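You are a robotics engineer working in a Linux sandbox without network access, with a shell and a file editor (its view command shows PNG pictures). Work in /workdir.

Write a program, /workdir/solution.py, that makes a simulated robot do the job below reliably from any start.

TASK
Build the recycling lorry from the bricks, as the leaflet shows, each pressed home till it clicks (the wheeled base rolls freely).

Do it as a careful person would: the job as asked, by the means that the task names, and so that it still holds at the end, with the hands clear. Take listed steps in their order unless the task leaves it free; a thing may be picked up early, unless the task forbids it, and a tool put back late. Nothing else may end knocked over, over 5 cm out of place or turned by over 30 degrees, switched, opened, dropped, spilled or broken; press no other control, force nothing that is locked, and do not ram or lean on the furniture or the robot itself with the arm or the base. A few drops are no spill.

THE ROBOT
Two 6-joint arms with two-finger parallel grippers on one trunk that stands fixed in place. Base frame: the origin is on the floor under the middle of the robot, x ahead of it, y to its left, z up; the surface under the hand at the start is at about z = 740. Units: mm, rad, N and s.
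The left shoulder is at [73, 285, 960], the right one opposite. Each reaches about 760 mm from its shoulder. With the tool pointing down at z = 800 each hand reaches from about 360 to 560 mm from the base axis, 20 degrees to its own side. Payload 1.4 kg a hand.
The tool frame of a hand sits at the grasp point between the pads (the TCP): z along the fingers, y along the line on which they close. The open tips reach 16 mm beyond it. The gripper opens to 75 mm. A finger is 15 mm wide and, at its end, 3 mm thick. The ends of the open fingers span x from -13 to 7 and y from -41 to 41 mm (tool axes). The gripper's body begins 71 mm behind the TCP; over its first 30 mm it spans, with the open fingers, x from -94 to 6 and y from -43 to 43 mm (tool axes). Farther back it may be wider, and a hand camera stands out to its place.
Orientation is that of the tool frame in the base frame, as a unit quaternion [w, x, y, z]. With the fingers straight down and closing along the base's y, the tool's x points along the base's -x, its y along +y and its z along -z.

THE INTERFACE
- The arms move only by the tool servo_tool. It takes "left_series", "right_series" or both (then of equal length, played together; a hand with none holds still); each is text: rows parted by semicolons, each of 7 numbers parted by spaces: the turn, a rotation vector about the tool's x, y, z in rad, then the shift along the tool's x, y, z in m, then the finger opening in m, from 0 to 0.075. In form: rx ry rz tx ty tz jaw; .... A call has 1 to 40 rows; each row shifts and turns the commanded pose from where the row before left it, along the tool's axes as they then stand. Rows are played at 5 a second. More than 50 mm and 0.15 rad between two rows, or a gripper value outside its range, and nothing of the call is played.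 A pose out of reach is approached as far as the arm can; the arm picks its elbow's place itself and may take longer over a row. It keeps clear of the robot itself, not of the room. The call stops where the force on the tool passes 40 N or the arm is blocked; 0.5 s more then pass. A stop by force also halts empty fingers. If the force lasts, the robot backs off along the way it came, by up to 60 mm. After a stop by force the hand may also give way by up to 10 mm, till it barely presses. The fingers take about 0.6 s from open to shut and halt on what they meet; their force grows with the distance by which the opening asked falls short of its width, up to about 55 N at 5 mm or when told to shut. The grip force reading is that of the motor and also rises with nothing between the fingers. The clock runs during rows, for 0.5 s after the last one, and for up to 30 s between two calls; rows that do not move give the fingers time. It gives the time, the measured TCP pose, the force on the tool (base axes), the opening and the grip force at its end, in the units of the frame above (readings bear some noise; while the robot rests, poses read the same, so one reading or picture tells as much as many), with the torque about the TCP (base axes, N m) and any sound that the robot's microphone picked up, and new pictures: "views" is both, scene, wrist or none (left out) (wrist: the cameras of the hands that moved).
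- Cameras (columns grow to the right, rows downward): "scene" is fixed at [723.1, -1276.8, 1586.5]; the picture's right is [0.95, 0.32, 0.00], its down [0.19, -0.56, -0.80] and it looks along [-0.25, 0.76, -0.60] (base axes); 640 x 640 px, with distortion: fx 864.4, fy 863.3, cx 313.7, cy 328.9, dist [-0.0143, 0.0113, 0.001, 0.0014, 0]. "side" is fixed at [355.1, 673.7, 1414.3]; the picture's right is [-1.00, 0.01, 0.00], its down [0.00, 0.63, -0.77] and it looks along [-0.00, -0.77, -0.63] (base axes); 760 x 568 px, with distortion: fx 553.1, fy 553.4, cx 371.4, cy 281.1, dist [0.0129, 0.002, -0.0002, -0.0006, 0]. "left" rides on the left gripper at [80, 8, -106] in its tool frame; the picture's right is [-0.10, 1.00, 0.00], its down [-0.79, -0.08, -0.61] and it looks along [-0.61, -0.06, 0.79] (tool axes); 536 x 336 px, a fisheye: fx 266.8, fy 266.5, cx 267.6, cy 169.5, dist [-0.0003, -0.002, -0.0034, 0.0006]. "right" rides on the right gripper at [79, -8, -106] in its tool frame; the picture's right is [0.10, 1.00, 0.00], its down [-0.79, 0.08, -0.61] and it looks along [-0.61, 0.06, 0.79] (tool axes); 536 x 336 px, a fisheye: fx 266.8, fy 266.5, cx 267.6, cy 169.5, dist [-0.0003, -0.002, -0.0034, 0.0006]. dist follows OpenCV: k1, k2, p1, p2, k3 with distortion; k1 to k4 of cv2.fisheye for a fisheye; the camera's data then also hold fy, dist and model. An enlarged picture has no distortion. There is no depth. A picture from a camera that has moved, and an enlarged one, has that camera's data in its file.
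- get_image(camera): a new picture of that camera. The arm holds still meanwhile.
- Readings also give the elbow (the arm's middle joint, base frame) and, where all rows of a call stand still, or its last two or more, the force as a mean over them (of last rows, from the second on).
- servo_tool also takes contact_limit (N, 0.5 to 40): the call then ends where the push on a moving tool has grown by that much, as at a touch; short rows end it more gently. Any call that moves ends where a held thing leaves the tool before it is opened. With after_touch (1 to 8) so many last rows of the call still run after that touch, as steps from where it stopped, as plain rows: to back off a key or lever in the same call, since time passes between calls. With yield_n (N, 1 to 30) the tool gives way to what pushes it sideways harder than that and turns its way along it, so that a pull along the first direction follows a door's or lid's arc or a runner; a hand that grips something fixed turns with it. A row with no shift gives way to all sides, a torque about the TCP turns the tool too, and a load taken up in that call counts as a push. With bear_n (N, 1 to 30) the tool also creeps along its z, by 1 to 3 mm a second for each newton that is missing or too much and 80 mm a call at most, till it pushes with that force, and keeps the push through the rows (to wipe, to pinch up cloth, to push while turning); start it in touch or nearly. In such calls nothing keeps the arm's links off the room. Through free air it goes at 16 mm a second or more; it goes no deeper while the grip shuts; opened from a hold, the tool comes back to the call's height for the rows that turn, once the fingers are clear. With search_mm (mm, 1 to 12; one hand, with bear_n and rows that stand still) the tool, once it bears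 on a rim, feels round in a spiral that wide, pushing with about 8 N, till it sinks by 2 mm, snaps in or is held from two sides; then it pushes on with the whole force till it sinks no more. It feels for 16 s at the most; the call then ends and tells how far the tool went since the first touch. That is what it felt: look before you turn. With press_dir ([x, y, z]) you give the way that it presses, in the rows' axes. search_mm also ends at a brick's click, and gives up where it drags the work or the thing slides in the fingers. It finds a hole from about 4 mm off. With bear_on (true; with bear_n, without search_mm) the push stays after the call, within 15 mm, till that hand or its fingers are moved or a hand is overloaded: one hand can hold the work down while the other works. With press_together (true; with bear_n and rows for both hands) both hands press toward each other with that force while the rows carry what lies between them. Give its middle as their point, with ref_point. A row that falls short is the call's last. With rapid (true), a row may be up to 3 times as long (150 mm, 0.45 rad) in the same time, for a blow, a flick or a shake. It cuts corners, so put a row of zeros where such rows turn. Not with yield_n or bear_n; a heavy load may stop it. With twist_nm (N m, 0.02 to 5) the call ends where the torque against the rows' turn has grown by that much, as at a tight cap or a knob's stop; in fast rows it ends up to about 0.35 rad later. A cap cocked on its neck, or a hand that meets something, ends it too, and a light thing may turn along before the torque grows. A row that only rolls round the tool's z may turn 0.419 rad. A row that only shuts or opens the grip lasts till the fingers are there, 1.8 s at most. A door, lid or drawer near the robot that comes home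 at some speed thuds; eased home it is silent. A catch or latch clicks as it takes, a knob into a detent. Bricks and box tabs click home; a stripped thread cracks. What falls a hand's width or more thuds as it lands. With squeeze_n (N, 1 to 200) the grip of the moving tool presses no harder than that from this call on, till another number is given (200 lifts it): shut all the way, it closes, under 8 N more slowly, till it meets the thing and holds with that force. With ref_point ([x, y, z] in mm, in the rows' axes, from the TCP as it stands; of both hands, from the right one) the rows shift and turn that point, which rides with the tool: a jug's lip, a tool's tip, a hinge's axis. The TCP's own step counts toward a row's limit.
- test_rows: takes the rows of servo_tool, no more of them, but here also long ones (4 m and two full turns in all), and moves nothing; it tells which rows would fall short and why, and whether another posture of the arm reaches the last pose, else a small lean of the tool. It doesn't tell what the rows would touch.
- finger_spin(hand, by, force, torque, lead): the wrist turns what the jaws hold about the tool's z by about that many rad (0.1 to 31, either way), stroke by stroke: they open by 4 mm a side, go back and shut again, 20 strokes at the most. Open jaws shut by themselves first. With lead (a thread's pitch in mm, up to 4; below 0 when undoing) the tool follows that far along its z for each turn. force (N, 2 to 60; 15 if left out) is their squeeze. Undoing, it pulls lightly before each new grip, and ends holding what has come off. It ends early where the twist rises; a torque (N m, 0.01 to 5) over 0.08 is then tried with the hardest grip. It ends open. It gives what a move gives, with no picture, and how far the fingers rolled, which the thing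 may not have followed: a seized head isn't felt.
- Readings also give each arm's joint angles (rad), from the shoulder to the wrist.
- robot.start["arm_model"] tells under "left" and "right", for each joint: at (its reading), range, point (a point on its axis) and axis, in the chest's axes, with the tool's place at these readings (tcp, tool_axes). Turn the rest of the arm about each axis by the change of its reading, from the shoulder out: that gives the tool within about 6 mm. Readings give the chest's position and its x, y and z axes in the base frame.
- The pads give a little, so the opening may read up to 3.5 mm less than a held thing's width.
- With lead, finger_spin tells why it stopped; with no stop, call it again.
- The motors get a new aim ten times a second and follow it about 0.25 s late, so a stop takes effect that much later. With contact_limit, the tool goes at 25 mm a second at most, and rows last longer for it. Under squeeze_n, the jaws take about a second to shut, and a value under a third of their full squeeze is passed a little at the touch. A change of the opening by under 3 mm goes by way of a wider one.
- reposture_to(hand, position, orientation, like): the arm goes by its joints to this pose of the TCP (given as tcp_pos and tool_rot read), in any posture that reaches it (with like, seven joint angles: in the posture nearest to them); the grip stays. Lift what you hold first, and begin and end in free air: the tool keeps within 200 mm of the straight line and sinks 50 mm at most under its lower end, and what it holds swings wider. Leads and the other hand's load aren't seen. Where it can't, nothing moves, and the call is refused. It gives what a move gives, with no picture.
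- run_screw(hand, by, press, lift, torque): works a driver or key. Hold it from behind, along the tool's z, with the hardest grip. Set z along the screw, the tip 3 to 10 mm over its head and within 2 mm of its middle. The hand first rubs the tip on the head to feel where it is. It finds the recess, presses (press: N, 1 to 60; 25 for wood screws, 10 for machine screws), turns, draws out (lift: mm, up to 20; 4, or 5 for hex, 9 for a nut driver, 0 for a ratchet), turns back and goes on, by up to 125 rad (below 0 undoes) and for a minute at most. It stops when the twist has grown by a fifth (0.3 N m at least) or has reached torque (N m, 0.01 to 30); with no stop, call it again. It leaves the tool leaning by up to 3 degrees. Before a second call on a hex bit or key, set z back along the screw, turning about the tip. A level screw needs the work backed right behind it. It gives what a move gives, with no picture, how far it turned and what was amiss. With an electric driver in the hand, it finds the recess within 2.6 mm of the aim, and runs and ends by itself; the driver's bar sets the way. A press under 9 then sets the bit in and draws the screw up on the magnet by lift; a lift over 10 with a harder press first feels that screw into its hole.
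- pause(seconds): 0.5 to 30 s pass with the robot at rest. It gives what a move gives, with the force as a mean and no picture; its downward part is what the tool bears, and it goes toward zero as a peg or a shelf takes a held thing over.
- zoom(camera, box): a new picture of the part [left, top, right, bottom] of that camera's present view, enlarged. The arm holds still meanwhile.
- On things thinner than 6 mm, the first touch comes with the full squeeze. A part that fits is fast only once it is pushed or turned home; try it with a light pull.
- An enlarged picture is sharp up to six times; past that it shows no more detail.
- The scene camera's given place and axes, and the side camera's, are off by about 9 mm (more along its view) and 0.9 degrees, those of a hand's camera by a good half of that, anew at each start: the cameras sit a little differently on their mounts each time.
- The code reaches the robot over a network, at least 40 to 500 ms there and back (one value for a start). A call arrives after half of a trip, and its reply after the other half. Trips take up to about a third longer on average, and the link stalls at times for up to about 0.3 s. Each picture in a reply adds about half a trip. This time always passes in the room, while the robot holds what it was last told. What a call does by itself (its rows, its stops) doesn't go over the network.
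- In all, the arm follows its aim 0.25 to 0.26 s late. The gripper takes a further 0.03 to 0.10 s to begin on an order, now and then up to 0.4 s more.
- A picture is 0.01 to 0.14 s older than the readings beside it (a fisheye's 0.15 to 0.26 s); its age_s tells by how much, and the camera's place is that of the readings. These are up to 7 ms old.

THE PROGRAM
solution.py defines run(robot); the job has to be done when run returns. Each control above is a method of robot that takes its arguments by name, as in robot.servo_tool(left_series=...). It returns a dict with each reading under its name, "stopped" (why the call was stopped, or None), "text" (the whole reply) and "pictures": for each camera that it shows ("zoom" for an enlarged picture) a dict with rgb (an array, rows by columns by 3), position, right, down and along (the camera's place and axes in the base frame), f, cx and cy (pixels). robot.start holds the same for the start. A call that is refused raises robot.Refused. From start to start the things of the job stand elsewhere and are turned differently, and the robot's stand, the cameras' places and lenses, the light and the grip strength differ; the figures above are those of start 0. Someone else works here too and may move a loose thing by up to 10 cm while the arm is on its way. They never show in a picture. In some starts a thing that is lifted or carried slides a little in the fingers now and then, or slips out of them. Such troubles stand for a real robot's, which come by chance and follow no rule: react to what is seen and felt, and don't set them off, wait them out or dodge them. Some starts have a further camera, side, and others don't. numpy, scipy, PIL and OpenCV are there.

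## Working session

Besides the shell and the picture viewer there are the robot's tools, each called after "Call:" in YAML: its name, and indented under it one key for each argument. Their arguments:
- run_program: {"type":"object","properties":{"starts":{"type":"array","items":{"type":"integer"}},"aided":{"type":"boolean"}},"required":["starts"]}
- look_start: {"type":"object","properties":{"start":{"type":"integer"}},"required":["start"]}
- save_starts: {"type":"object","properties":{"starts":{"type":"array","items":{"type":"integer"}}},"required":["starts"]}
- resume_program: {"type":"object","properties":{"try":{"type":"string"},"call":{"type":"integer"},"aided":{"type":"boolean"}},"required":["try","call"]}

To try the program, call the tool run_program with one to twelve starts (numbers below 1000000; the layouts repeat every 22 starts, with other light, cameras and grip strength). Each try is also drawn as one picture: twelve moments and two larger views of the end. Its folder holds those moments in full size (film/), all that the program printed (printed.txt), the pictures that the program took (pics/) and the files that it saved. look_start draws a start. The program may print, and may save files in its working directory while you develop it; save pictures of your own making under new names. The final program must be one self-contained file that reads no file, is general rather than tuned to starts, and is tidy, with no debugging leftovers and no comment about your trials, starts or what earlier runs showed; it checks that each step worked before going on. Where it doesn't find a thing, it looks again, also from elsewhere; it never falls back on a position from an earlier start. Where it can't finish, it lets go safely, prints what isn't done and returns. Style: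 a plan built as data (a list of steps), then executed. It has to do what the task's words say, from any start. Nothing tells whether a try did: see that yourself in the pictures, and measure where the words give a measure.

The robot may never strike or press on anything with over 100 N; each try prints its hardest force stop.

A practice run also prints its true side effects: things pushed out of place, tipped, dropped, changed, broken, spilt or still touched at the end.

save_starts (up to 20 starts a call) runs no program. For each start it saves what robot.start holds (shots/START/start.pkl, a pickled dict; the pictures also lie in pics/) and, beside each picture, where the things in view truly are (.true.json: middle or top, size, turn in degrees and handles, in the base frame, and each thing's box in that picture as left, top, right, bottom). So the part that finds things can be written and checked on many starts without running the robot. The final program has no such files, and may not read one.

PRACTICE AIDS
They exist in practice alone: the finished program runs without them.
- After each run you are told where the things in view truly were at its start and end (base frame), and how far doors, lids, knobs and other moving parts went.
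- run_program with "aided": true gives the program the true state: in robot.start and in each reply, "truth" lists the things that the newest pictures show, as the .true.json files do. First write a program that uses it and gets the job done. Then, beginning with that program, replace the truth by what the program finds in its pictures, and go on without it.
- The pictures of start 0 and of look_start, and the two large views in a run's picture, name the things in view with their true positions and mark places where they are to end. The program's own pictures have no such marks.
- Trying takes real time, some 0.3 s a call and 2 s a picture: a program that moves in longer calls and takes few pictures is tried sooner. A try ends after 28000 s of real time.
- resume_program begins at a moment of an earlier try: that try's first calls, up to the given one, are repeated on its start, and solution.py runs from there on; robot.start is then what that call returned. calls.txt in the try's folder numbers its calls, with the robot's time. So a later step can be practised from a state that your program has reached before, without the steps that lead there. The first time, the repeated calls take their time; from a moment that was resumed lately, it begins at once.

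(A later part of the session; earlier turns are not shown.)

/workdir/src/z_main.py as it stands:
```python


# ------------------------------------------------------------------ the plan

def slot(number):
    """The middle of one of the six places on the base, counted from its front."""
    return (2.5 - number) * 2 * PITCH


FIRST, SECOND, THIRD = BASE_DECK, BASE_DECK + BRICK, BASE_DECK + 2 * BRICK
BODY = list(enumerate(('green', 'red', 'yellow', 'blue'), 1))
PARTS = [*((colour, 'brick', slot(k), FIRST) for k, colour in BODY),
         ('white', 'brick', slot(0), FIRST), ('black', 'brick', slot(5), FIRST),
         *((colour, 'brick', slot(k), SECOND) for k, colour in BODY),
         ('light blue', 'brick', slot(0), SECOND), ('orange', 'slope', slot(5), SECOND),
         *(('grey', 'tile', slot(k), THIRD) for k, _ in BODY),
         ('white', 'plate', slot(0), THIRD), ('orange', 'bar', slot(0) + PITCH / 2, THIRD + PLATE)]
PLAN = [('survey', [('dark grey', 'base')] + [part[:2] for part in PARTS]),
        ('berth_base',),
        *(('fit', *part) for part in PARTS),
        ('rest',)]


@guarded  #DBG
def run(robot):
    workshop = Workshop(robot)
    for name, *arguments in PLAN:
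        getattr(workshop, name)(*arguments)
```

```bash
cd /workdir; cat build.sh; wc -l src/*
```

```text
#!/bin/bash
# build.sh : debug build ; build.sh final : tidy build ; build.sh FILE : debug build with FILE in place of z_main
cd /workdir
if [ "$1" = final ]; then cat src/*.py | grep -v '#DBG' > solution.py
else cat src/a_*.py exp/dbg.py src/[b-y]_*.py ${1:-src/z_main.py} > solution.py; fi
python3 -m py_compile solution.py && wc -l solution.py
   76 src/a_geom.py
  118 src/b_shapes.py
  155 src/c_view.py
   59 src/d_chain.py
  251 src/e_arm.py
   90 src/f_spot.py
   91 src/g_identify.py
  230 src/h_world.py
  157 src/i_plan.py
  160 src/j_survey.py
  122 src/k_handle.py
  181 src/l_build.py
   28 src/z_main.py
 1718 total
```

```bash
cd /workdir; cat src/a_geom.py src/b_shapes.py src/c_view.py src/d_chain.py
```

```text
"""Builds the recycling lorry of the leaflet from loose bricks."""
import itertools
import re

import cv2
import numpy as np
from scipy.spatial.transform import Rotation


# ------------------------------------------------------------------ geometry (mm, rad)

X, Y, Z = np.eye(3)
DEG = np.pi / 180


def turn(vector):
    return cv2.Rodrigues(np.asarray(vector, float))[0]


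def turn_of(matrix):
    return Rotation.from_matrix(matrix).as_rotvec()


def pose(place=(0, 0, 0), axes=None):
    frame = np.eye(4)
    frame[:3, 3] = place
    if axes is not None:
        frame[:3, :3] = axes
    return frame


def flat(x, y, z, yaw=0.0):
    return pose((x, y, z), turn(Z * yaw))


def inverse(frame):
    return pose(-frame[:3, :3].T @ frame[:3, 3], frame[:3, :3].T)


def apply(frame, points):
    return np.asarray(points, float) @ frame[:3, :3].T + frame[:3, 3]


def shifted(frame, offset):
    return pose(frame[:3, 3] + offset, frame[:3, :3])


def nudged(frame, step):
    """The frame after a shift (step[:3]) and a turn (step[3:]) along its own axes."""
    return frame @ pose(step[:3], turn(step[3:]))


def difference(start, end):
    """The step for nudged() that leads from one frame to another."""
    relative = inverse(start) @ end
    return np.r_[relative[:3, 3], turn_of(relative[:3, :3])]


def yaw_of(frame):
    return np.arctan2(frame[1, 0], frame[0, 0])


def tilt_of(frame):
    return np.arccos(np.clip(frame[2, 2], -1, 1))


def wrap(angle, period=2 * np.pi):
    return (angle + period / 2) % period - period / 2


def length(vector):
    return np.linalg.norm(vector, axis=-1)


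def unit(vector):
    return vector / (length(vector)[..., None] + 1e-12)


# ------------------------------------------------------------------ shapes of the parts

PITCH, PLAY, BEVEL = 16.0, 0.25, 0.15
BRICK, PLATE = 19.2, 6.4
STUD_HEIGHT, STUD_OUTER, STUD_INNER = 4.15, 4.6, 2.92
BASE_DECK, BASE_BELLY = 32.0, 21.7


class Body:
    """Convex solids and hollow studs, with points along their edges."""

    def __init__(self, edges, solids, studs):
        self.edges = edges  # a row holds a point, its tangent and the normals of two faces
        self.solids = solids  # each an array of planes: n . x + d <= 0 inside
        self.studs = studs  # the middle of each stud's foot

    def moved(self, frame):
        axes, place = frame[:3, :3], frame[:3, 3]
        edges = self.edges @ axes.T
        edges[:, 0] += place
        solids = [np.c_[s[:, :3] @ axes.T, s[:, 3] - s[:, :3] @ axes.T @ place]
                  for s in self.solids]
        return Body(edges, solids, apply(frame, self.studs))

    def topped(self, other):
        """This body with another set on top of it, less the studs which that covers."""
        def free(points):
            planes = other.solids[0]
            return (points @ planes[:, :3].T + planes[:, 3]).max(axis=1) > -0.5

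        return Body(np.r_[self.edges[free(self.edges[:, 0])], other.edges], self.solids + other.solids,
                    np.r_[self.studs[free(self.studs + 2 * Z)], other.studs])

    def hides(self, points, eye, margin=-0.25):
        """Which points the solids, grown by the margin, hide from the eye."""
        hidden = np.zeros(len(points), bool)
        for planes in self.solids:
            here = points @ planes[:, :3].T + planes[:, 3] - margin
            rise = (eye - points) @ planes[:, :3].T
            cut = -here / np.where(np.abs(rise) < 1e-9, 1e-9, rise)
            enter = np.where(rise <= -1e-9, cut, 0).max(axis=1)
            leave = np.where(rise > -1e-9, cut, 1).min(axis=1)
            hidden |= enter < leave
        return hidden

    def visible(self, edges, eye):
        """Those of its edge points that an eye at this place sees."""
        sight = eye - edges[:, 0]
        facing = np.einsum('nij,nj->ni', edges[:, 2:], unit(sight)).max(axis=1) > 0.05
        edges, sight = edges[facing], sight[facing]
        points = edges[:, 0]
        hidden = self.hides(points, eye)
        if len(self.studs):
            climb = self.studs[:, 2] + STUD_HEIGHT - points[:, 2:]
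            near = (climb > 0.5) & (climb < 30)
            for drop in (0.0, STUD_HEIGHT / 2):
                share = np.maximum(climb - drop, 0) / np.maximum(sight[:, 2:], 1e-3)
                dx = points[:, :1] + share * sight[:, :1] - self.studs[:, 0]
                dy = points[:, 1:2] + share * sight[:, 1:2] - self.studs[:, 1]
                hidden |= (near & (dx * dx + dy * dy < (STUD_OUTER + 0.3) ** 2)).any(axis=1)
        return edges[~hidden]


def prism(profile, width, studs=(), spacing=1.6):
    """A profile in x and z (anticlockwise), drawn out along y, with studs on top."""
    corners = np.array([(x, 0, z) for x, z in profile], float)
    sides = np.roll(corners, -1, axis=0) - corners
    normals = np.cross(Y, unit(sides))
    edges = []

    def line(start, end, first, second):
        count = max(2, int(length(end - start) / spacing))
        for share in (np.arange(count) + 0.5) / count:
            edges.append([start + share * (end - start), unit(end - start), first, second])

    half = Y * width / 2
    for k, corner in enumerate(corners):
        line(corner - half, corner + half, normals[k - 1], normals[k])
        for sign in (-1, 1):
            line(corner + sign * half, corner + sides[k] + sign * half, normals[k], sign * Y)
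    studs = np.array([(x, y, corners[:, 2].max()) for x, y in studs]).reshape(-1, 3)
    for stud, angle in itertools.product(studs, np.arange(12) * np.pi / 6):
        for radius, phase in ((STUD_OUTER, 0), (STUD_INNER, np.pi / 12)):
            out = np.array([np.cos(angle + phase), np.sin(angle + phase), 0])
            edges.append([stud + radius * out + Z * STUD_HEIGHT, np.cross(Z, out), Z, Z])
    planes = np.c_[normals, -(normals * corners).sum(axis=1)]
    planes = np.r_[planes, [[0, 1, 0, -width / 2], [0, -1, 0, -width / 2]]]
    return Body(np.array(edges), [planes], studs)


def block(rows, height, bottom=0.0, studded=True):
    """A part three studs wide; its origin is under its middle, its y runs across the lorry."""
    half = rows * PITCH / 2 - PLAY
    studs = [((r - (rows - 1) / 2) * PITCH, c * PITCH) for r in range(rows) for c in (-1, 0, 1)]
    low, high = bottom + BEVEL, height - BEVEL
    return prism([(-half, low), (half, low), (half, high), (-half, high)],
                 3 * PITCH - 2 * PLAY, studs if studded else ())


def slope():
    half, high = PITCH - PLAY, BRICK - BEVEL
    return prism([(-half, BEVEL), (half, BEVEL), (half, high), (0.6, high), (-half, 6.6)],
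                 3 * PITCH - 2 * PLAY, [(PITCH / 2, c * PITCH) for c in (-1, 0, 1)])


SHAPES = {'brick': block(2, BRICK), 'plate': block(2, PLATE), 'bar': block(1, BRICK),
          'tile': block(2, PLATE, studded=False), 'slope': slope(),
          'base': block(12, BASE_DECK, BASE_BELLY)}
SIZES = {'brick': (32, 48, BRICK), 'plate': (32, 48, PLATE), 'tile': (32, 48, PLATE),
         'slope': (32, 48, BRICK), 'bar': (16, 48, BRICK), 'base': (192, 48, BASE_DECK)}
TRACK = 76.0  # the base's width over its wheels
CORNERS = np.array(list(itertools.product((-0.5, 0.5), (-0.5, 0.5), (0, 1))))


def middle_of(shape, frame):
    return apply(frame, Z * SIZES[shape][2] / 2)


# ------------------------------------------------------------------ fitting a shape to a picture

def edge_field(rgb, blur, valid=None):
    """Per pixel: the edge's direction as a doubled angle, and its strength over the grain."""
    smooth = cv2.GaussianBlur(np.sqrt(rgb.astype(np.float32) + 16) * 20, (0, 0), blur)
    gx, gy = (cv2.Scharr(smooth, cv2.CV_32F, k, 1 - k) for k in (1, 0))
    xx, yy, xy = ((a * b) @ np.ones(3, np.float32) for a, b in ((gx, gx), (gy, gy), (gx, gy)))
    sample = (xx + yy)[::4, ::4]
    if valid is not None and valid[::4, ::4].any():
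        sample = sample[valid[::4, ::4]]
    grain = np.percentile(sample, 35) + 300 / blur ** 2
    return np.dstack([xx - yy, 2 * xy, xx + yy]) / np.float32(grain)


class View:
    """An enlarged picture of a hand camera. All poses here are in the camera's frame."""

    def __init__(self, picture):
        self.rgb = np.ascontiguousarray(picture['rgb'])
        self.focal = float(picture['f'])
        self.centre = np.array([picture['cx'], picture['cy']], float) - 0.5
        self.size = np.array(self.rgb.shape[1::-1])
        self.screens = []  # bodies that may stand before what is looked at
        self._fields = {}

    def project(self, points):
        return self.centre + self.focal * points[..., :2] / np.maximum(points[..., 2:], 1.0)

    def rays(self, pixels):
        pixels = np.asarray(pixels, float)
        return np.concatenate([(pixels - self.centre) / self.focal,
                               np.ones(pixels.shape[:-1] + (1,))], axis=-1)

    def field(self, blur):
        if blur not in self._fields:
            self._fields[blur] = edge_field(self.rgb, blur)
        return self._fields[blur]

    def outline(self, body, frame):
        """The body's visible edge points, their pixels and the edges' normals in the picture."""
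        points = apply(frame, body.edges[:, 0])
        pixels = self.project(points)
        inside = ((pixels > 4) & (pixels < self.size - 5)).all(axis=1) & (points[:, 2] > 20)
        edges = body.visible(body.edges[inside], inverse(frame)[:3, 3])
        for screen, margin in self.screens:
            edges = edges[~screen.hides(apply(frame, edges[:, 0]), np.zeros(3), margin)]
        return (edges, *self.trace(edges, frame))

    def trace(self, edges, frame):
        pixels = self.project(apply(frame, edges[:, 0]))
        along = unit(self.project(apply(frame, edges[:, 0] + 0.1 * edges[:, 1])) - pixels)
        return pixels, along[:, ::-1] * [1, -1]

    def across(self, pixels, normals, offsets, blur):
        """Edge strength along each normal, counting only edges that run the model's way."""
        spots = (pixels[:, None] + offsets[:, None] * normals[:, None]).astype(np.float32)
        found = cv2.remap(self.field(blur), spots, None, cv2.INTER_LINEAR)
        doubled = np.c_[normals[:, 0] ** 2 - normals[:, 1] ** 2, 2 * normals.prod(axis=1)]
        agreement = (found[..., :2] * doubled[:, None]).sum(axis=2) / (found[..., 2] + 1e-6)
        return np.sqrt(found[..., 2]) * np.clip(agreement, 0, 1) ** 2

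    def matches(self, pixels, normals, reach, blur):
        """For each point the offset to the best edge near it, and how clear that edge is."""
        step = max(0.7, blur * 0.7)
        offsets = np.arange(-np.ceil(2 * reach / step) - 1, np.ceil(2 * reach / step) + 2) * step
        strength = self.across(pixels, normals, offsets, blur)
        left, middle, right = strength[:, :-2], strength[:, 1:-1], strength[:, 2:]
        clear = np.where((middle > left) & (middle >= right), middle ** 2 / (middle ** 2 + 16), 0)
        best = (clear * np.sqrt(middle) * np.exp(-0.5 * (offsets[1:-1] / reach) ** 2)).argmax(axis=1)
        rows = np.arange(len(best))
        left, middle, right = left[rows, best], middle[rows, best], right[rows, best]
        fine = np.clip((right - left) / (2 * (2 * middle - left - right) + 1e-6), -0.5, 0.5)
        return offsets[best + 1] + fine * step, clear[rows, best]

    def fit(self, body, frame, reach=2.0, prior=None):
        """Moves the body till its edges lie on the picture's; reach is the first error in mm.

        A prior is a pose with the spread of its six steps. Returns the pose and its score."""
        scale = self.focal / frame[2, 3]
        finest = max(1.2, 0.22 * scale)
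        reach = max(reach * scale, finest)
        stages = np.geomspace(reach, finest, 2 + int(2.2 * np.log(reach / finest)))
        for reach in (*stages, finest):
            edges, pixels, normals = self.outline(body, frame)
            if len(edges) < 20:
                return frame, 0.0
            offsets, clear = self.matches(pixels, normals, reach, 1.0 if reach < 6 else 2.0)
            targets = pixels + offsets[:, None] * normals
            for _ in range(3):
                points = apply(frame, edges[:, 0])
                misses = ((targets - self.project(points)) * normals).sum(axis=1)
                pull = np.c_[normals, -(normals * points[:, :2]).sum(axis=1) / points[:, 2]]
                pull = (pull * self.focal / points[:, 2:]) @ frame[:3, :3]
                slopes = np.c_[pull, np.cross(edges[:, 0], pull)]
                weights = clear / (1 + (2 * misses / reach) ** 2) ** 2 / reach ** 2
                normal = (slopes.T * weights) @ slopes + np.diag([0.05] * 3 + [30.0] * 3)
                push = (slopes.T * weights) @ misses
                if prior is not None:
                    stiffness = 1 / np.square(prior[1])
                    normal += np.diag(stiffness)
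                    push += stiffness * difference(frame, prior[0])
                frame = nudged(frame, np.linalg.solve(normal, push))
        return frame, self.score(body, frame)

    def support(self, body, frame):
        """The visible edge points, and for each how well the picture bears it out (0 to 1)."""
        edges, pixels, normals = self.outline(body, frame)
        if len(edges) < 20:
            return edges, np.zeros(len(edges))
        reach = max(1.2, 0.22 * self.focal / frame[2, 3])
        offsets, clear = self.matches(pixels, normals, reach, 1.0)
        return edges, clear * np.exp(-0.5 * (offsets / reach) ** 2)

    def score(self, body, frame):
        borne = self.support(body, frame)[1]
        return float(borne.sum() / max(len(borne), 40))

    def slide(self, body, frame, radius, keep=3):
        """The best places for the body within a radius (mm), shifted square to the line of sight."""
        scale = self.focal / frame[2, 3]
        _, pixels, normals = self.outline(body, frame)
        if len(pixels) < 20:
            return []
        shrink = int(np.clip(round(scale * 0.7), 1, 6))
        key = ('coarse', shrink)
        if key not in self._fields:
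            field = self.field(1.0 if shrink < 3 else 2.0)
            field = field[..., :2] / (field[..., 2:] + 25)
            self._fields[key] = cv2.GaussianBlur(field, (0, 0), 0.6 * shrink)[::shrink, ::shrink]
        span = int(radius * scale / shrink) + 1
        cells = np.round(pixels / shrink).astype(int)
        low = cells.min(axis=0)
        pattern = np.zeros((*(cells.max(axis=0) - low + 1)[::-1], 2), np.float32)
        doubled = np.c_[normals[:, 0] ** 2 - normals[:, 1] ** 2, 2 * normals.prod(axis=1)]
        np.add.at(pattern, tuple((cells - low).T[::-1]), doubled / len(cells))
        padded = cv2.copyMakeBorder(self._fields[key], span, span + 1, span, span + 1, 0)
        window = padded[low[1]:low[1] + pattern.shape[0] + 2 * span,
                        low[0]:low[0] + pattern.shape[1] + 2 * span]
        scores = cv2.matchTemplate(window, pattern, cv2.TM_CCORR)
        rows, columns = np.nonzero(scores == cv2.dilate(scores, np.ones((5, 5))))
        places = []
        for k in np.argsort(-scores[rows, columns])[:keep]:
            offset = (np.array([columns[k], rows[k], span]) - span) * shrink / scale
            places.append((scores[rows[k], columns[k]], shifted(frame, offset)))
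        return places

    def find(self, body, guesses, radius, reach=2.0, spread=None, tries=4):
        """The best fit of the body near any of the guessed poses, and its score."""
        places = [place for guess in guesses for place in self.slide(body, guess, radius)]
        places.sort(key=lambda place: -place[0])
        fits = [self.fit(body, frame, reach, None if spread is None else (frame, spread))
                for _, frame in places[:tries]]
        return max(fits, key=lambda fit: fit[1], default=(guesses[0], 0.0))


# ------------------------------------------------------------------ an arm's joints

JOINTS = [0, 1, 3, 4, 5, 6]  # the entries of the readings that belong to real joints


class Chain:
    """The kinematics of one arm: a swivel, three joints in one upright plane, and a wrist."""

    def __init__(self, model, chest):
        self.rest = np.array(model['at'])[JOINTS]
        self.limits = np.array(model['range'])[JOINTS]
        points = np.array(model['point'])[JOINTS] + chest
        swivel, pitch, _, _, side, roll = unit(np.array(model['axis'])[JOINTS])
        side = unit(side - pitch * (side @ pitch))
        roll = unit(roll - side * (roll @ side))
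        points[4:] = points[5] + roll * ((points[4] - points[5]) @ roll)
        self.foot, self.outward = points[0], np.cross(pitch, Z)
        self.points = points - np.outer((points - self.foot) @ pitch, pitch)
        self.axes = np.array([swivel, pitch, pitch, pitch, side, roll])
        axes = Rotation.from_matrix(np.array(model['tool_axes']).T).as_matrix()
        self.tool = pose(np.array(model['tcp']) + chest, axes)

    def links(self, angles):
        """The tool's pose, and a point and the direction of each joint's axis."""
        frame, points, axes = np.eye(4), [], []
        for change, point, axis in zip(angles - self.rest, self.points, self.axes):
            points.append(apply(frame, point))
            axes.append(frame[:3, :3] @ axis)
            spin = turn(axis * change)
            frame = frame @ pose(point - spin @ point, spin)
        return frame @ self.tool, np.array(points), np.array(axes)

    def jacobian(self, angles, place):
        """How a place that rides with the tool shifts and turns with each joint."""
        _, points, axes = self.links(angles)
        return np.r_[np.cross(axes, place - points).T, axes.T]

    def solve(self, tools):
        """The joint angles nearest to one pose or many, and the room (rad) left to a limit."""
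        moves = np.reshape(tools, (-1, 4, 4)) @ inverse(self.tool)
        wrist = moves[:, :3, :3] @ self.points[5] + moves[:, :3, 3] - self.foot
        swivel = np.angle((wrist[:, 0] + 1j * wrist[:, 1]) / complex(*self.outward[:2]))
        spin = Rotation.from_rotvec(np.outer(-swivel, Z)) * Rotation.from_matrix(moves[:, :3, :3])
        pitch, side, roll = spin.as_davenport(self.axes[3:], 'intrinsic').T
        joints = (self.points - self.foot) @ (self.outward + 1j * Z)
        upper, fore, drop = np.diff(joints[1:5])
        span = length(wrist[:, :2]) + 1j * wrist[:, 2] - drop * np.exp(-1j * pitch) - joints[1]
        cosine = (abs(span) ** 2 - abs(upper) ** 2 - abs(fore) ** 2) / (2 * abs(upper * fore))
        bend = np.arccos(np.clip(cosine, -1, 1))
        elbow = np.maximum(bend, 0.2) + np.angle(fore / upper)
        shoulder = np.angle((upper + fore * np.exp(-1j * elbow)) / span)
        angles = self.rest + np.c_[swivel * self.axes[0, 2], shoulder, elbow,
                                   pitch - shoulder - elbow, side, roll]
        angles = wrap(angles - self.limits.mean(axis=1)) + self.limits.mean(axis=1)
        room = np.minimum(angles - self.limits[:, 0], self.limits[:, 1] - angles).min(axis=1)
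        room = np.minimum(room, 0.5 * (bend - 0.2))
        return (angles, room) if np.ndim(tools) == 3 else (angles[0], room[0])
```

```bash
cd /workdir; cat src/e_arm.py src/f_spot.py src/g_identify.py
```

```text
# ------------------------------------------------------------------ an arm, its hand and its camera

STIFFNESS = np.array([80, 80, 80, 10, 10, 10]) * 1e3  # N mm per rad of each joint
DEAD_BAND = np.array([11, 18, -18, 14, 10, 12]) / 1e3  # rad in which friction holds each joint
TIP = np.array([3.0, 0.0, 16.0])  # the point between the fingertips, in the tool's frame
WIDE = 75.0
DOWN = np.diag([-1.0, 1.0, -1.0])


class Trouble(Exception):
    """A step did not work out."""


class Missing(Trouble):
    """A thing is not where it was thought to be."""


def hand_pose(tip, yaw=0.0, lean=0.0, roll=0.0):
    """The tool with its fingertips at a place, heading along yaw and leaning out that way."""
    axes = turn(Z * yaw) @ turn(X * roll) @ turn(-Y * lean) @ DOWN
    return pose(np.asarray(tip) - axes @ TIP, axes)


def hand_points(opening):
    """Points on the fingers, the gripper's body and the camera, in the tool's frame."""
    points = []
    for z, thickness in ((16, 3), (7, 4.5), (-2, 6), (-12, 8), (-25, 11), (-38, 14)):
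        for x in np.linspace(z - 17, 6.5, 2 + (16 - z) // 16):
            points += [(x, side * (opening / 2 + out), z) for side in (-1, 1) for out in (0, thickness)]
    points += itertools.product((-94, -60, -27, 6), (-43, -15, 15, 43), (-52,))
    points += itertools.product((-94, 6), (-60, 60), (-100,))
    points += itertools.product((73, 87, 101), (-22, 0, 22), (-107, -135))
    return np.array(points, float)


def finger_screens(opening):
    """The fingers and the gripper's body as solids in the tool's frame, to mask them in pictures."""
    solids = [[(1, 0, 0, -6.5), (0, 0, 1, -16), (-1, 0, 1, -17), (0, 0, -1, -75),
               (0, -side, 0, opening / 2), (0, side, 0.22, -opening / 2 - 6.5)] for side in (-1, 1)]
    solids.append([(1, 0, 0, -8), (0, 0, 1, 66), (0, 1, 0, -65), (0, -1, 0, -65),
                   (-1, 0, 0, -95), (0, 0, -1, -100)])
    solids = [planes / length(planes[:, :3])[:, None] for planes in np.array(solids, float)]
    return Body(np.zeros((0, 4, 3)), solids, np.zeros((0, 3)))


def camera_pose(picture):
    axes = np.c_[picture['right'], picture['down'], picture['along']]
    return pose(picture['position'], Rotation.from_matrix(axes).as_matrix())


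class Arm:
    """Moves one arm in true poses; `errors` tells how they differ from its readings."""

    def __init__(self, robot, side):
        self.robot, self.side = robot, side
        self.chain = Chain(robot.start['arm_model'][side], np.array(robot.start['chest position']))
        self.sign = np.sign(self.chain.foot[1])
        self.errors = np.zeros(21)  # the mount's shift and turn, joint offsets, play, camera's turn
        self.sight = np.zeros(3)  # how far the camera sits from its given place
        self.jaw, self.clicked, self.trims = WIDE, False, 0
        self.command = self._reading(robot.start)
        self._take(robot.start)
        self.lens = robot.start['pictures'][side]
        self.mount = inverse(self.command) @ camera_pose(self.lens)
        self._map_sight()

    def _reading(self, reply):
        w, x, y, z = reply[self.side + '_tool_rot']
        return pose(reply[self.side + '_tcp_pos'], Rotation.from_quat([x, y, z, w]).as_matrix())

    def _take(self, reply):
        self.reading = self._reading(reply)
        self.angles, self.aim = self.chain.solve(np.array([self.reading, self.command]))[0]
        self.strain = np.tanh((self.aim - self.angles) / 0.003)
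        self.opening = reply[self.side + '_opening']
        self.force = np.array(reply[self.side + '_contact_force'])

    # ---- true poses and joint readings

    @property
    def base(self):
        foot = pose(self.chain.foot)
        return nudged(foot, self.errors[:6]) @ inverse(foot)

    @property
    def eye(self):
        """The camera's pose in the tool's frame."""
        return pose(TIP, turn(self.errors[18:])) @ pose(self.sight - TIP) @ self.mount

    @property
    def tool(self):
        return self.tool_at(self.angles, self.strain)

    @property
    def camera(self):
        return self.tool @ self.eye

    @property
    def aimed(self):
        return self.tool_at(self.aim)

    def tool_at(self, angles, strain=0.0):
        return self.base @ self.chain.links(angles + self.errors[6:12] + self.errors[12:18] * strain)[0]

    def solve(self, tools):
        angles, room = self.chain.solve(inverse(self.base) @ tools)
        return angles - self.errors[6:12], room

    def heading(self, place):
        """The direction from the shoulder to a place."""
        return np.arctan2(*(place - self.chain.foot)[1::-1])

    # ---- moving

    def _rows(self, aims, command):
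        """The rows that lead through the joint aims, and the commanded pose after each."""
        rows, commands = [], []
        for angles in aims:
            goal = self.chain.links(np.clip(angles, *(self.chain.limits + [0.01, -0.01]).T))[0]
            step = difference(command, goal)
            for left in range(int(max(length(step[:3]) / 48, length(step[3:]) / 0.145)) + 1, 0, -1):
                step = difference(command, goal) / left
                step = np.r_[step[:3].round(1), step[3:].round(4)]
                command = nudged(command, step)
                rows.append(' '.join(f'{v:.4f}' for v in (*step[3:], *step[:3] / 1e3, self.jaw / 1e3)))
                commands.append(command)
        return rows, commands

    def play(self, aims, jaw=None, **options):
        """Plays joint aims, one a row; `clicked` then tells whether a click was heard."""
        self.jaw = self.jaw if jaw is None else float(np.clip(jaw, 0, WIDE))
        rows, commands = self._rows(aims, self.command)
        self.clicked = False
        for first in range(0, len(rows), 40):
            series = {self.side + '_series': ';'.join(rows[first:first + 40])}
            reply = self.robot.servo_tool(**series, **options)
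            if notes(reply['text']): note('    robot:', notes(reply['text']))  #DBG
            self.clicked |= 'click' in reply['text']
            halted = reply['stopped'] or ('out of reach' in reply['text'] and 'out of reach')
            self.command = self._reading(reply) if halted else commands[:first + 40][-1]
            self._take(reply)
            if halted:
                self.trims = 0
                raise Trouble(f'the {self.side} arm stopped: {halted}')

    def allows(self, aims):
        """Whether the robot can take these joint aims without meeting itself."""
        command, rows = self.command, []
        for angles in aims:
            goal = self.chain.links(angles)[0]
            step, command = difference(command, goal), goal
            rows.append(' '.join(f'{v:.5f}' for v in (*step[3:], *step[:3] / 1e3, self.jaw / 1e3)))
        return 'fall short' not in self.robot.test_rows(**{self.side + '_series': ';'.join(rows)})['text']

    def swing(self, start, end):
        """Poses along the way between two poses on which all joints turn evenly."""
        first, last = self.solve(np.array([start, end]))[0]
        count = int(max(np.abs(last - first) / [0.09, 0.11, 0.11, 0.13, 0.13, 0.13])) + 1
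        return [self.tool_at(first + (last - first) * k / count) for k in range(count + 1)]

    def easing(self, tool, drop=0.0, count=14):
        """Joint aims that sink onto a pose while they swing about it less and less.

        The swings keep the joints slipping, so that their friction leaves no offset."""
        fade = 1 - np.arange(count + 1) / count
        path = self.solve(np.array([shifted(tool, Z * drop * share ** 2) for share in fade]))[0]
        return list(path + np.outer(1.4 * fade * (-1) ** np.arange(count + 1), DEAD_BAND))

    def trim(self):
        """After easing in free air: takes up what lies between the command and the readings."""
        self.trims += 1
        share = max(1 / (self.trims + 0.5), 0.1)
        note('    trim', sd(difference(self.command, self.reading)))  #DBG
        self.command = nudged(self.command, share * difference(self.command, self.reading))
        self.aim = self.chain.solve(self.command)[0]

    def pushing(self, angles, force, place):
        """The aim at which the arm, held at these angles, puts this force on that place."""
        jacobian = self.chain.jacobian(angles + self.errors[6:12], apply(inverse(self.base), place))
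        return angles + jacobian[:3].T @ force / STIFFNESS

    # ---- looking

    def pixel(self, points):
        """Where points in the camera's frame lie in its whole fisheye picture."""
        off_axis = np.arctan2(length(points[..., :2]), points[..., 2])[..., None]
        off_axis = off_axis * np.polyval([*self.lens['dist'][::-1], 1], off_axis ** 2)
        focal = [self.lens['f'], self.lens['fy']]
        return off_axis * unit(points[..., :2]) * focal + [self.lens['cx'], self.lens['cy']]

    def _map_sight(self):
        """Notes for every fourth pixel how far (rad) it is from the open hand or the picture's rim."""
        rows, columns = np.indices(np.array(self.lens['rgb'].shape[:2]) // 4) * 4 + 2
        spokes = (np.dstack([columns, rows]).reshape(-1, 2) - [self.lens['cx'], self.lens['cy']]) / self.lens['f']
        rays = np.c_[unit(spokes) * np.sin(length(spokes))[:, None], np.cos(length(spokes))]
        free = ~finger_screens(WIDE).hides(apply(self.eye, 400 * rays), self.eye[:3, 3], 2.0)
        free = (free & (rays[:, 2] > 0.5)).reshape(rows.shape).astype(np.uint8)
        self._sight_map = cv2.distanceTransform(np.pad(free, 1), cv2.DIST_L2, 5) * 4 / self.lens['f']

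    def sees(self, points):
        """For points in the camera's frame: the radius (mm) about each that the open hand leaves in view."""
        cells = np.clip(self.pixel(points) // 4 + 1, 0, np.array(self._sight_map.shape[::-1]) - 1).astype(int)
        return self._sight_map[cells[..., 1], cells[..., 0]] * length(points)

    def look(self, place, radius):
        """An enlarged picture of a ball about a true place."""
        point = apply(inverse(self.camera), place)
        size = np.array(self.lens['rgb'].shape[1::-1])
        half = round(min(self.lens['f'] * np.arctan2(radius, length(point)), size[1] / 2))
        middle = np.clip(self.pixel(point), half, size - half).round()
        box = [int(v) for v in (*(middle - half), *(middle + half))]
        picture = self.robot.zoom(camera=self.side, box=box)['pictures']['zoom']
        view = View(picture)
        view.arm, view.strain = self, self.strain
        view.angles = self.chain.solve(camera_pose(picture) @ inverse(self.mount))[0]
        view.screens.append((finger_screens(self.opening).moved(inverse(self.eye)), 1.5))
        return view

    def camera_of(self, view):
        return self.tool_at(view.angles, view.strain) @ self.eye

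    def look_at_tips(self):
        return self.look(apply(self.tool, TIP), 55)

    def fit_tips(self, views):
        """Sets the camera's place from the open fingertips, which are dark in every view."""
        greys = [cv2.GaussianBlur(view.rgb.max(axis=2).astype(np.float32), (0, 0), 1) for view in views]
        grey = np.max([grey / np.percentile(grey, 70) for grey in greys], axis=0)
        _, labels, stats, _ = cv2.connectedComponentsWithStats((grey < 0.55).astype(np.uint8))
        dark = np.argwhere((labels > 0) & (stats[labels, cv2.CC_STAT_AREA] > 3000))[:, ::-1]
        view, tool, rays = views[0], inverse(self.eye), []
        for side in (-1, 1):
            tip = np.array([6.0, side * (self.opening / 2 + 1.2), 16.0])
            expected = view.project(apply(tool, tip))
            onward = unit(expected - view.project(apply(tool, tip - [6, 0, 8])))
            pixels = dark[length(dark - expected) < 110]
            if not len(pixels):
                return False
            ahead = pixels @ onward
            end = pixels[ahead > ahead.max() - 5].mean(axis=0)
            rays.append(view.rays(end + onward * (ahead.max() - end @ onward)))
        span = tool[:3, 1] * (self.opening + 2.4)
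        ends = np.linalg.lstsq(np.c_[-rays[0], rays[1]], span, rcond=None)[0][:, None] * rays
        sight = self.sight + [6, 0, 16] - apply(self.eye, ends.mean(axis=0))
        if length(ends[1] - ends[0] - span) > 2.0 or length(sight) > 20:
            return False
        self.sight = sight
        self._map_sight()
        return True


# ------------------------------------------------------------------ spotting things in a whole picture

TABLE, BOARD = 740.0, 749.0  # the heights of the two surfaces
AREA = np.array([[120, -820], [760, 520]])  # the part of the room in which things are sought


class Overview:
    """A hand camera's whole picture, to be redrawn from above."""

    def __init__(self, arm):
        self.arm, self.angles, self.strain = arm, arm.angles, arm.strain
        self.rgb = arm.robot.get_image(camera=arm.side)['pictures'][arm.side]['rgb']

    def from_above(self, low, high, level, scale=4):
        """The picture on a level between two corners (rows run along y), and where it is valid.

        It has so many pixels to 4 mm."""
        cells, camera = (np.subtract(high, low) // 4).astype(int), self.arm.camera_of(self)
        xs, ys = np.meshgrid(*(low[k] + 1.5 + 4 * np.arange(cells[k]) for k in (0, 1)))
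        points = np.dstack([xs, ys, np.full(xs.shape, level)])
        seen = apply(inverse(camera), points)
        valid = (self.arm.sees(seen) > 0) & (unit(camera[:3, 3] - points)[..., 2] > 0.5)
        pixels = cv2.resize(self.arm.pixel(seen).astype(np.float32), tuple(cells * scale))
        valid = cv2.resize(valid.astype(np.float32), tuple(cells * scale)) > 0.5
        return cv2.remap(self.rgb, pixels, None, cv2.INTER_CUBIC), valid

    def hints(self, middle, radius):
        """Places that look like a part or like the base: strength, kind, place and yaw."""
        level = BOARD + 13
        eye = self.arm.camera_of(self)[:3, 3]
        low, high = np.clip([middle[:2] - radius, middle[:2] + radius], *AREA).round()
        if (high - low).min() < 80:
            return []
        rgb, valid = self.from_above(low, high, level)
        field = edge_field(rgb, 1.0, valid)
        field = field[..., :2] / (field[..., 2:] + 40) * valid[..., None]
        offsets = np.mgrid[-7:8, -7:8][::-1]
        spokes = offsets[0] + 1j * offsets[1]
        ring = np.exp(-0.5 * (abs(spokes) - 4.0) ** 2 / 1.2) * np.exp(2j * np.angle(spokes))
        ring /= abs(ring).sum()
        studs = cv2.filter2D(field[..., 0], -1, ring.real) + cv2.filter2D(field[..., 1], -1, ring.imag)
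        studs = cv2.dilate(studs, np.ones((3, 3)))
        maps = np.dstack([cv2.GaussianBlur(field, (0, 0), 0.8), studs, length(field)])[::2, ::2]
        deck = (eye[2] - level) / (eye[2] - BOARD - BASE_DECK - STUD_HEIGHT)
        found = []
        for kind, scores, yaws in match_outlines(np.ascontiguousarray(maps), deck):
            peaks = (scores == cv2.dilate(scores, np.ones((17, 17)))) & (scores > 0.2)
            for row, column in np.argwhere(peaks):
                place = np.r_[low + [2 * column, 2 * row], level]
                if kind == 'base':
                    place = eye + (place - eye) / deck
                found.append((scores[row, column], kind, place, yaws[row, column]))
        return sorted(found, key=lambda hint: -hint[0])


def match_outlines(maps, deck):
    """For small parts and for the base: the best match at each cell (2 mm) and its yaw."""
    height, width = maps.shape[:2]
    best = {kind: np.zeros((2, height, width), np.float32) for kind in ('part', 'base')}

    def at(image, dx, dy):
        return np.roll(image, (-round(dy / 2), -round(dx / 2)), axis=(0, 1))

    for yaw in np.arange(30) * np.pi / 30:
        cosine, sine = np.cos(yaw), np.sin(yaw)
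        spin = np.array([[cosine, sine], [-sine, cosine]])
        size = np.ceil(abs(spin) @ [width, height]).astype(int)
        warp = np.c_[spin, size / 2 - spin @ [width / 2, height / 2]]
        turned = cv2.warpAffine(maps, warp, tuple(size))
        across = turned[..., 0] * np.float32(np.cos(2 * yaw)) + turned[..., 1] * np.float32(np.sin(2 * yaw))
        long = np.sqrt(np.maximum(cv2.blur(across, (1, 21)), 0))
        studs = turned[..., 2]
        row = studs + at(studs, 0, PITCH) + at(studs, 0, -PITCH)
        scores = []
        for half, pattern in ((16, (at(row, 8, 0) + at(row, -8, 0)) / 6), (8.6, row / 4)):
            short = np.sqrt(np.maximum(cv2.blur(-across, (int(half) - 1, 1)), 0))
            sides = (at(long, half, 0) + at(long, -half, 0)) * (at(short, 0, 24) + at(short, 0, -24))
            scores.append(sides / 4 + pattern)
            if half == 16:
                plain = np.clip(1 - cv2.blur(turned[..., 3], (9, 17)) / 0.12, 0, 1)
                scores[-1] += 0.7 * plain * sides / 4
        row = studs + at(studs, 0, PITCH * deck) + at(studs, 0, -PITCH * deck)
        lattice = sum(at(row, (k - 5.5) * PITCH * deck, 0) for k in range(12)) / 36
        for kind, score in (('part', np.maximum(*scores)), ('base', lattice)):
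            score = cv2.warpAffine(score, warp, (width, height), flags=cv2.INTER_LINEAR | cv2.WARP_INVERSE_MAP)
            better = score > best[kind][0]
            best[kind][0][better], best[kind][1][better] = score[better], yaw
    return [(kind, *found) for kind, found in best.items()]


# ------------------------------------------------------------------ telling what a thing is

HALF_TURN = flat(0, 0, 0, np.pi)
UPRIGHT, ON_SIDE = [np.zeros(3)], [Y * np.pi / 2, -Y * np.pi / 2]
STANCES = {'brick': UPRIGHT, 'plate': UPRIGHT, 'tile': UPRIGHT, 'base': UPRIGHT,
           'slope': [np.zeros(3), Z * np.pi], 'bar': UPRIGHT + ON_SIDE}
ANY_WAY = STANCES['slope'] + ON_SIDE + [X * np.pi / 2, -X * np.pi / 2, Y * np.pi]
COLOURS = {'green': (18, 110, 48), 'red': (178, 24, 14), 'yellow': (205, 142, 12),
           'blue': (12, 62, 135), 'light blue': (105, 152, 188), 'white': (215, 208, 195),
           'black': (10, 9, 9), 'purple': (90, 42, 125), 'brown': (95, 54, 22),
           'orange': (228, 110, 24), 'grey': (158, 154, 154)}
ONLY_COLOUR = {'plate': 'white', 'tile': 'grey', 'slope': 'orange', 'bar': 'orange'}


def evidence(view, body, frame):
    """How much more of a body's outline the picture bears out than chance would."""
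    return float((view.support(body, frame)[1] - 0.33).sum())


def shapes_for(view, place):
    """The shapes that the colour at a hint allows."""
    pixel = view.project(apply(inverse(view.arm.camera_of(view)), place))
    patch = cv2.getRectSubPix(view.rgb, (61, 61), tuple(np.clip(pixel, 0, view.size).tolist()))
    red, green, blue = patch.reshape(-1, 3).T + 4.0
    shapes = ['brick']
    if np.mean((blue < 0.6 * red) & (green > 0.25 * red) & (green < 0.75 * red) & (red > 60)) > 0.2:
        shapes += ['slope', 'bar']
    if np.mean((patch.min(axis=2) > 0.65 * patch.max(axis=2)).ravel() & (green > 45)) > 0.4:
        shapes += ['tile', 'plate']
    return shapes


def identify(view, place, yaw, stances):
    """The evidence, score, shape and pose (camera frame) of the best explanation for a hint."""
    camera = view.arm.camera_of(view)
    eye, fits = camera[:3, 3], []
    for shape, turns in stances.items():
        body, size, guesses = SHAPES[shape], np.array(SIZES[shape]), []
        yaws = [yaw] if shape == 'base' else [yaw, yaw + np.pi / 2]
        for stance, heading in itertools.product(turns, yaws):
            height = abs(turn(stance)[2]) @ size
            top = eye + (place - eye) * (BOARD - 2 + height - eye[2]) / (place[2] - eye[2])
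            for spin, tilt in ((0, 0 * X), (1, 0 * X), (-1, 0 * X), (0, X), (0, -X), (0, Y), (0, -Y)):
                wobble = np.arctan2(8 if tilt.any() else 4, size.max() / 2 + 4)
                axes = turn(Z * (heading + spin * wobble)) @ turn(tilt * wobble) @ turn(stance)
                guess = inverse(camera) @ pose(top - Z * height / 2, axes) @ pose(-Z * size[2] / 2)
                guesses += view.slide(body, guess, 15, 2)
        guesses.sort(key=lambda guess: -guess[0])
        for _, frame in guesses[:4]:
            frame, score = view.fit(body, frame, 2.5)
            if 0.45 < score < 0.75:
                frame, score = view.fit(body, frame, 1.5)
            fits.append((evidence(view, body, frame), score, shape, frame))
            if score > 0.78:
                break
    return max(fits, key=lambda fit: fit[0], default=(0.0, 0.0, None, None))


def best_slot(view, body, frame):
    """Studs repeat, so a fit of the base may be some studs out: tries the places beside it."""
    for _ in range(4):
        fits = [view.fit(body, frame @ pose(shift * PITCH), 1.0)[0] for shift in (0 * X, X, -X, Y, -Y)]
        best = np.argmax([evidence(view, body, fit) for fit in fits])
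        frame = fits[best]
        if best == 0:
            break
    return frame, view.score(body, frame)


def tint(view, shape, frame):
    """The colour of the side of a part that faces upward."""
    size, up = np.array(SIZES[shape]), (view.arm.camera_of(view) @ frame)[2, :3]
    shares = np.array(list(itertools.product(np.linspace(-0.38, 0.38, 7), repeat=3)))
    shares[:, abs(up).argmax()] = 0.4 * np.sign(up[abs(up).argmax()])
    points = apply(frame, (shares + Z / 2) * size)
    pixels = np.clip(view.project(points).round().astype(int), 0, view.size - 1)
    keep = ~view.screens[0][0].hides(points, np.zeros(3), 1.5)
    pixels = pixels[keep] if keep.any() else pixels
    return np.median(view.rgb[pixels[:, 1], pixels[:, 0]], axis=0)


def unlikeness(seen, colour):
    """How badly a colour, lit more or less brightly and with some gloss, explains a tint."""
    reference = np.array(COLOURS[colour], float)
    noise = 5 + 0.045 * seen.max()
    slopes = np.r_[np.c_[reference, np.ones(3)] / noise, [[1 / 0.18, 0], [0, 1 / 25]]]
    misses = np.r_[(seen - reference) / noise, 0, 0.3]
    misses -= slopes @ np.linalg.lstsq(slopes, misses, rcond=None)[0]
    return misses @ misses
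```

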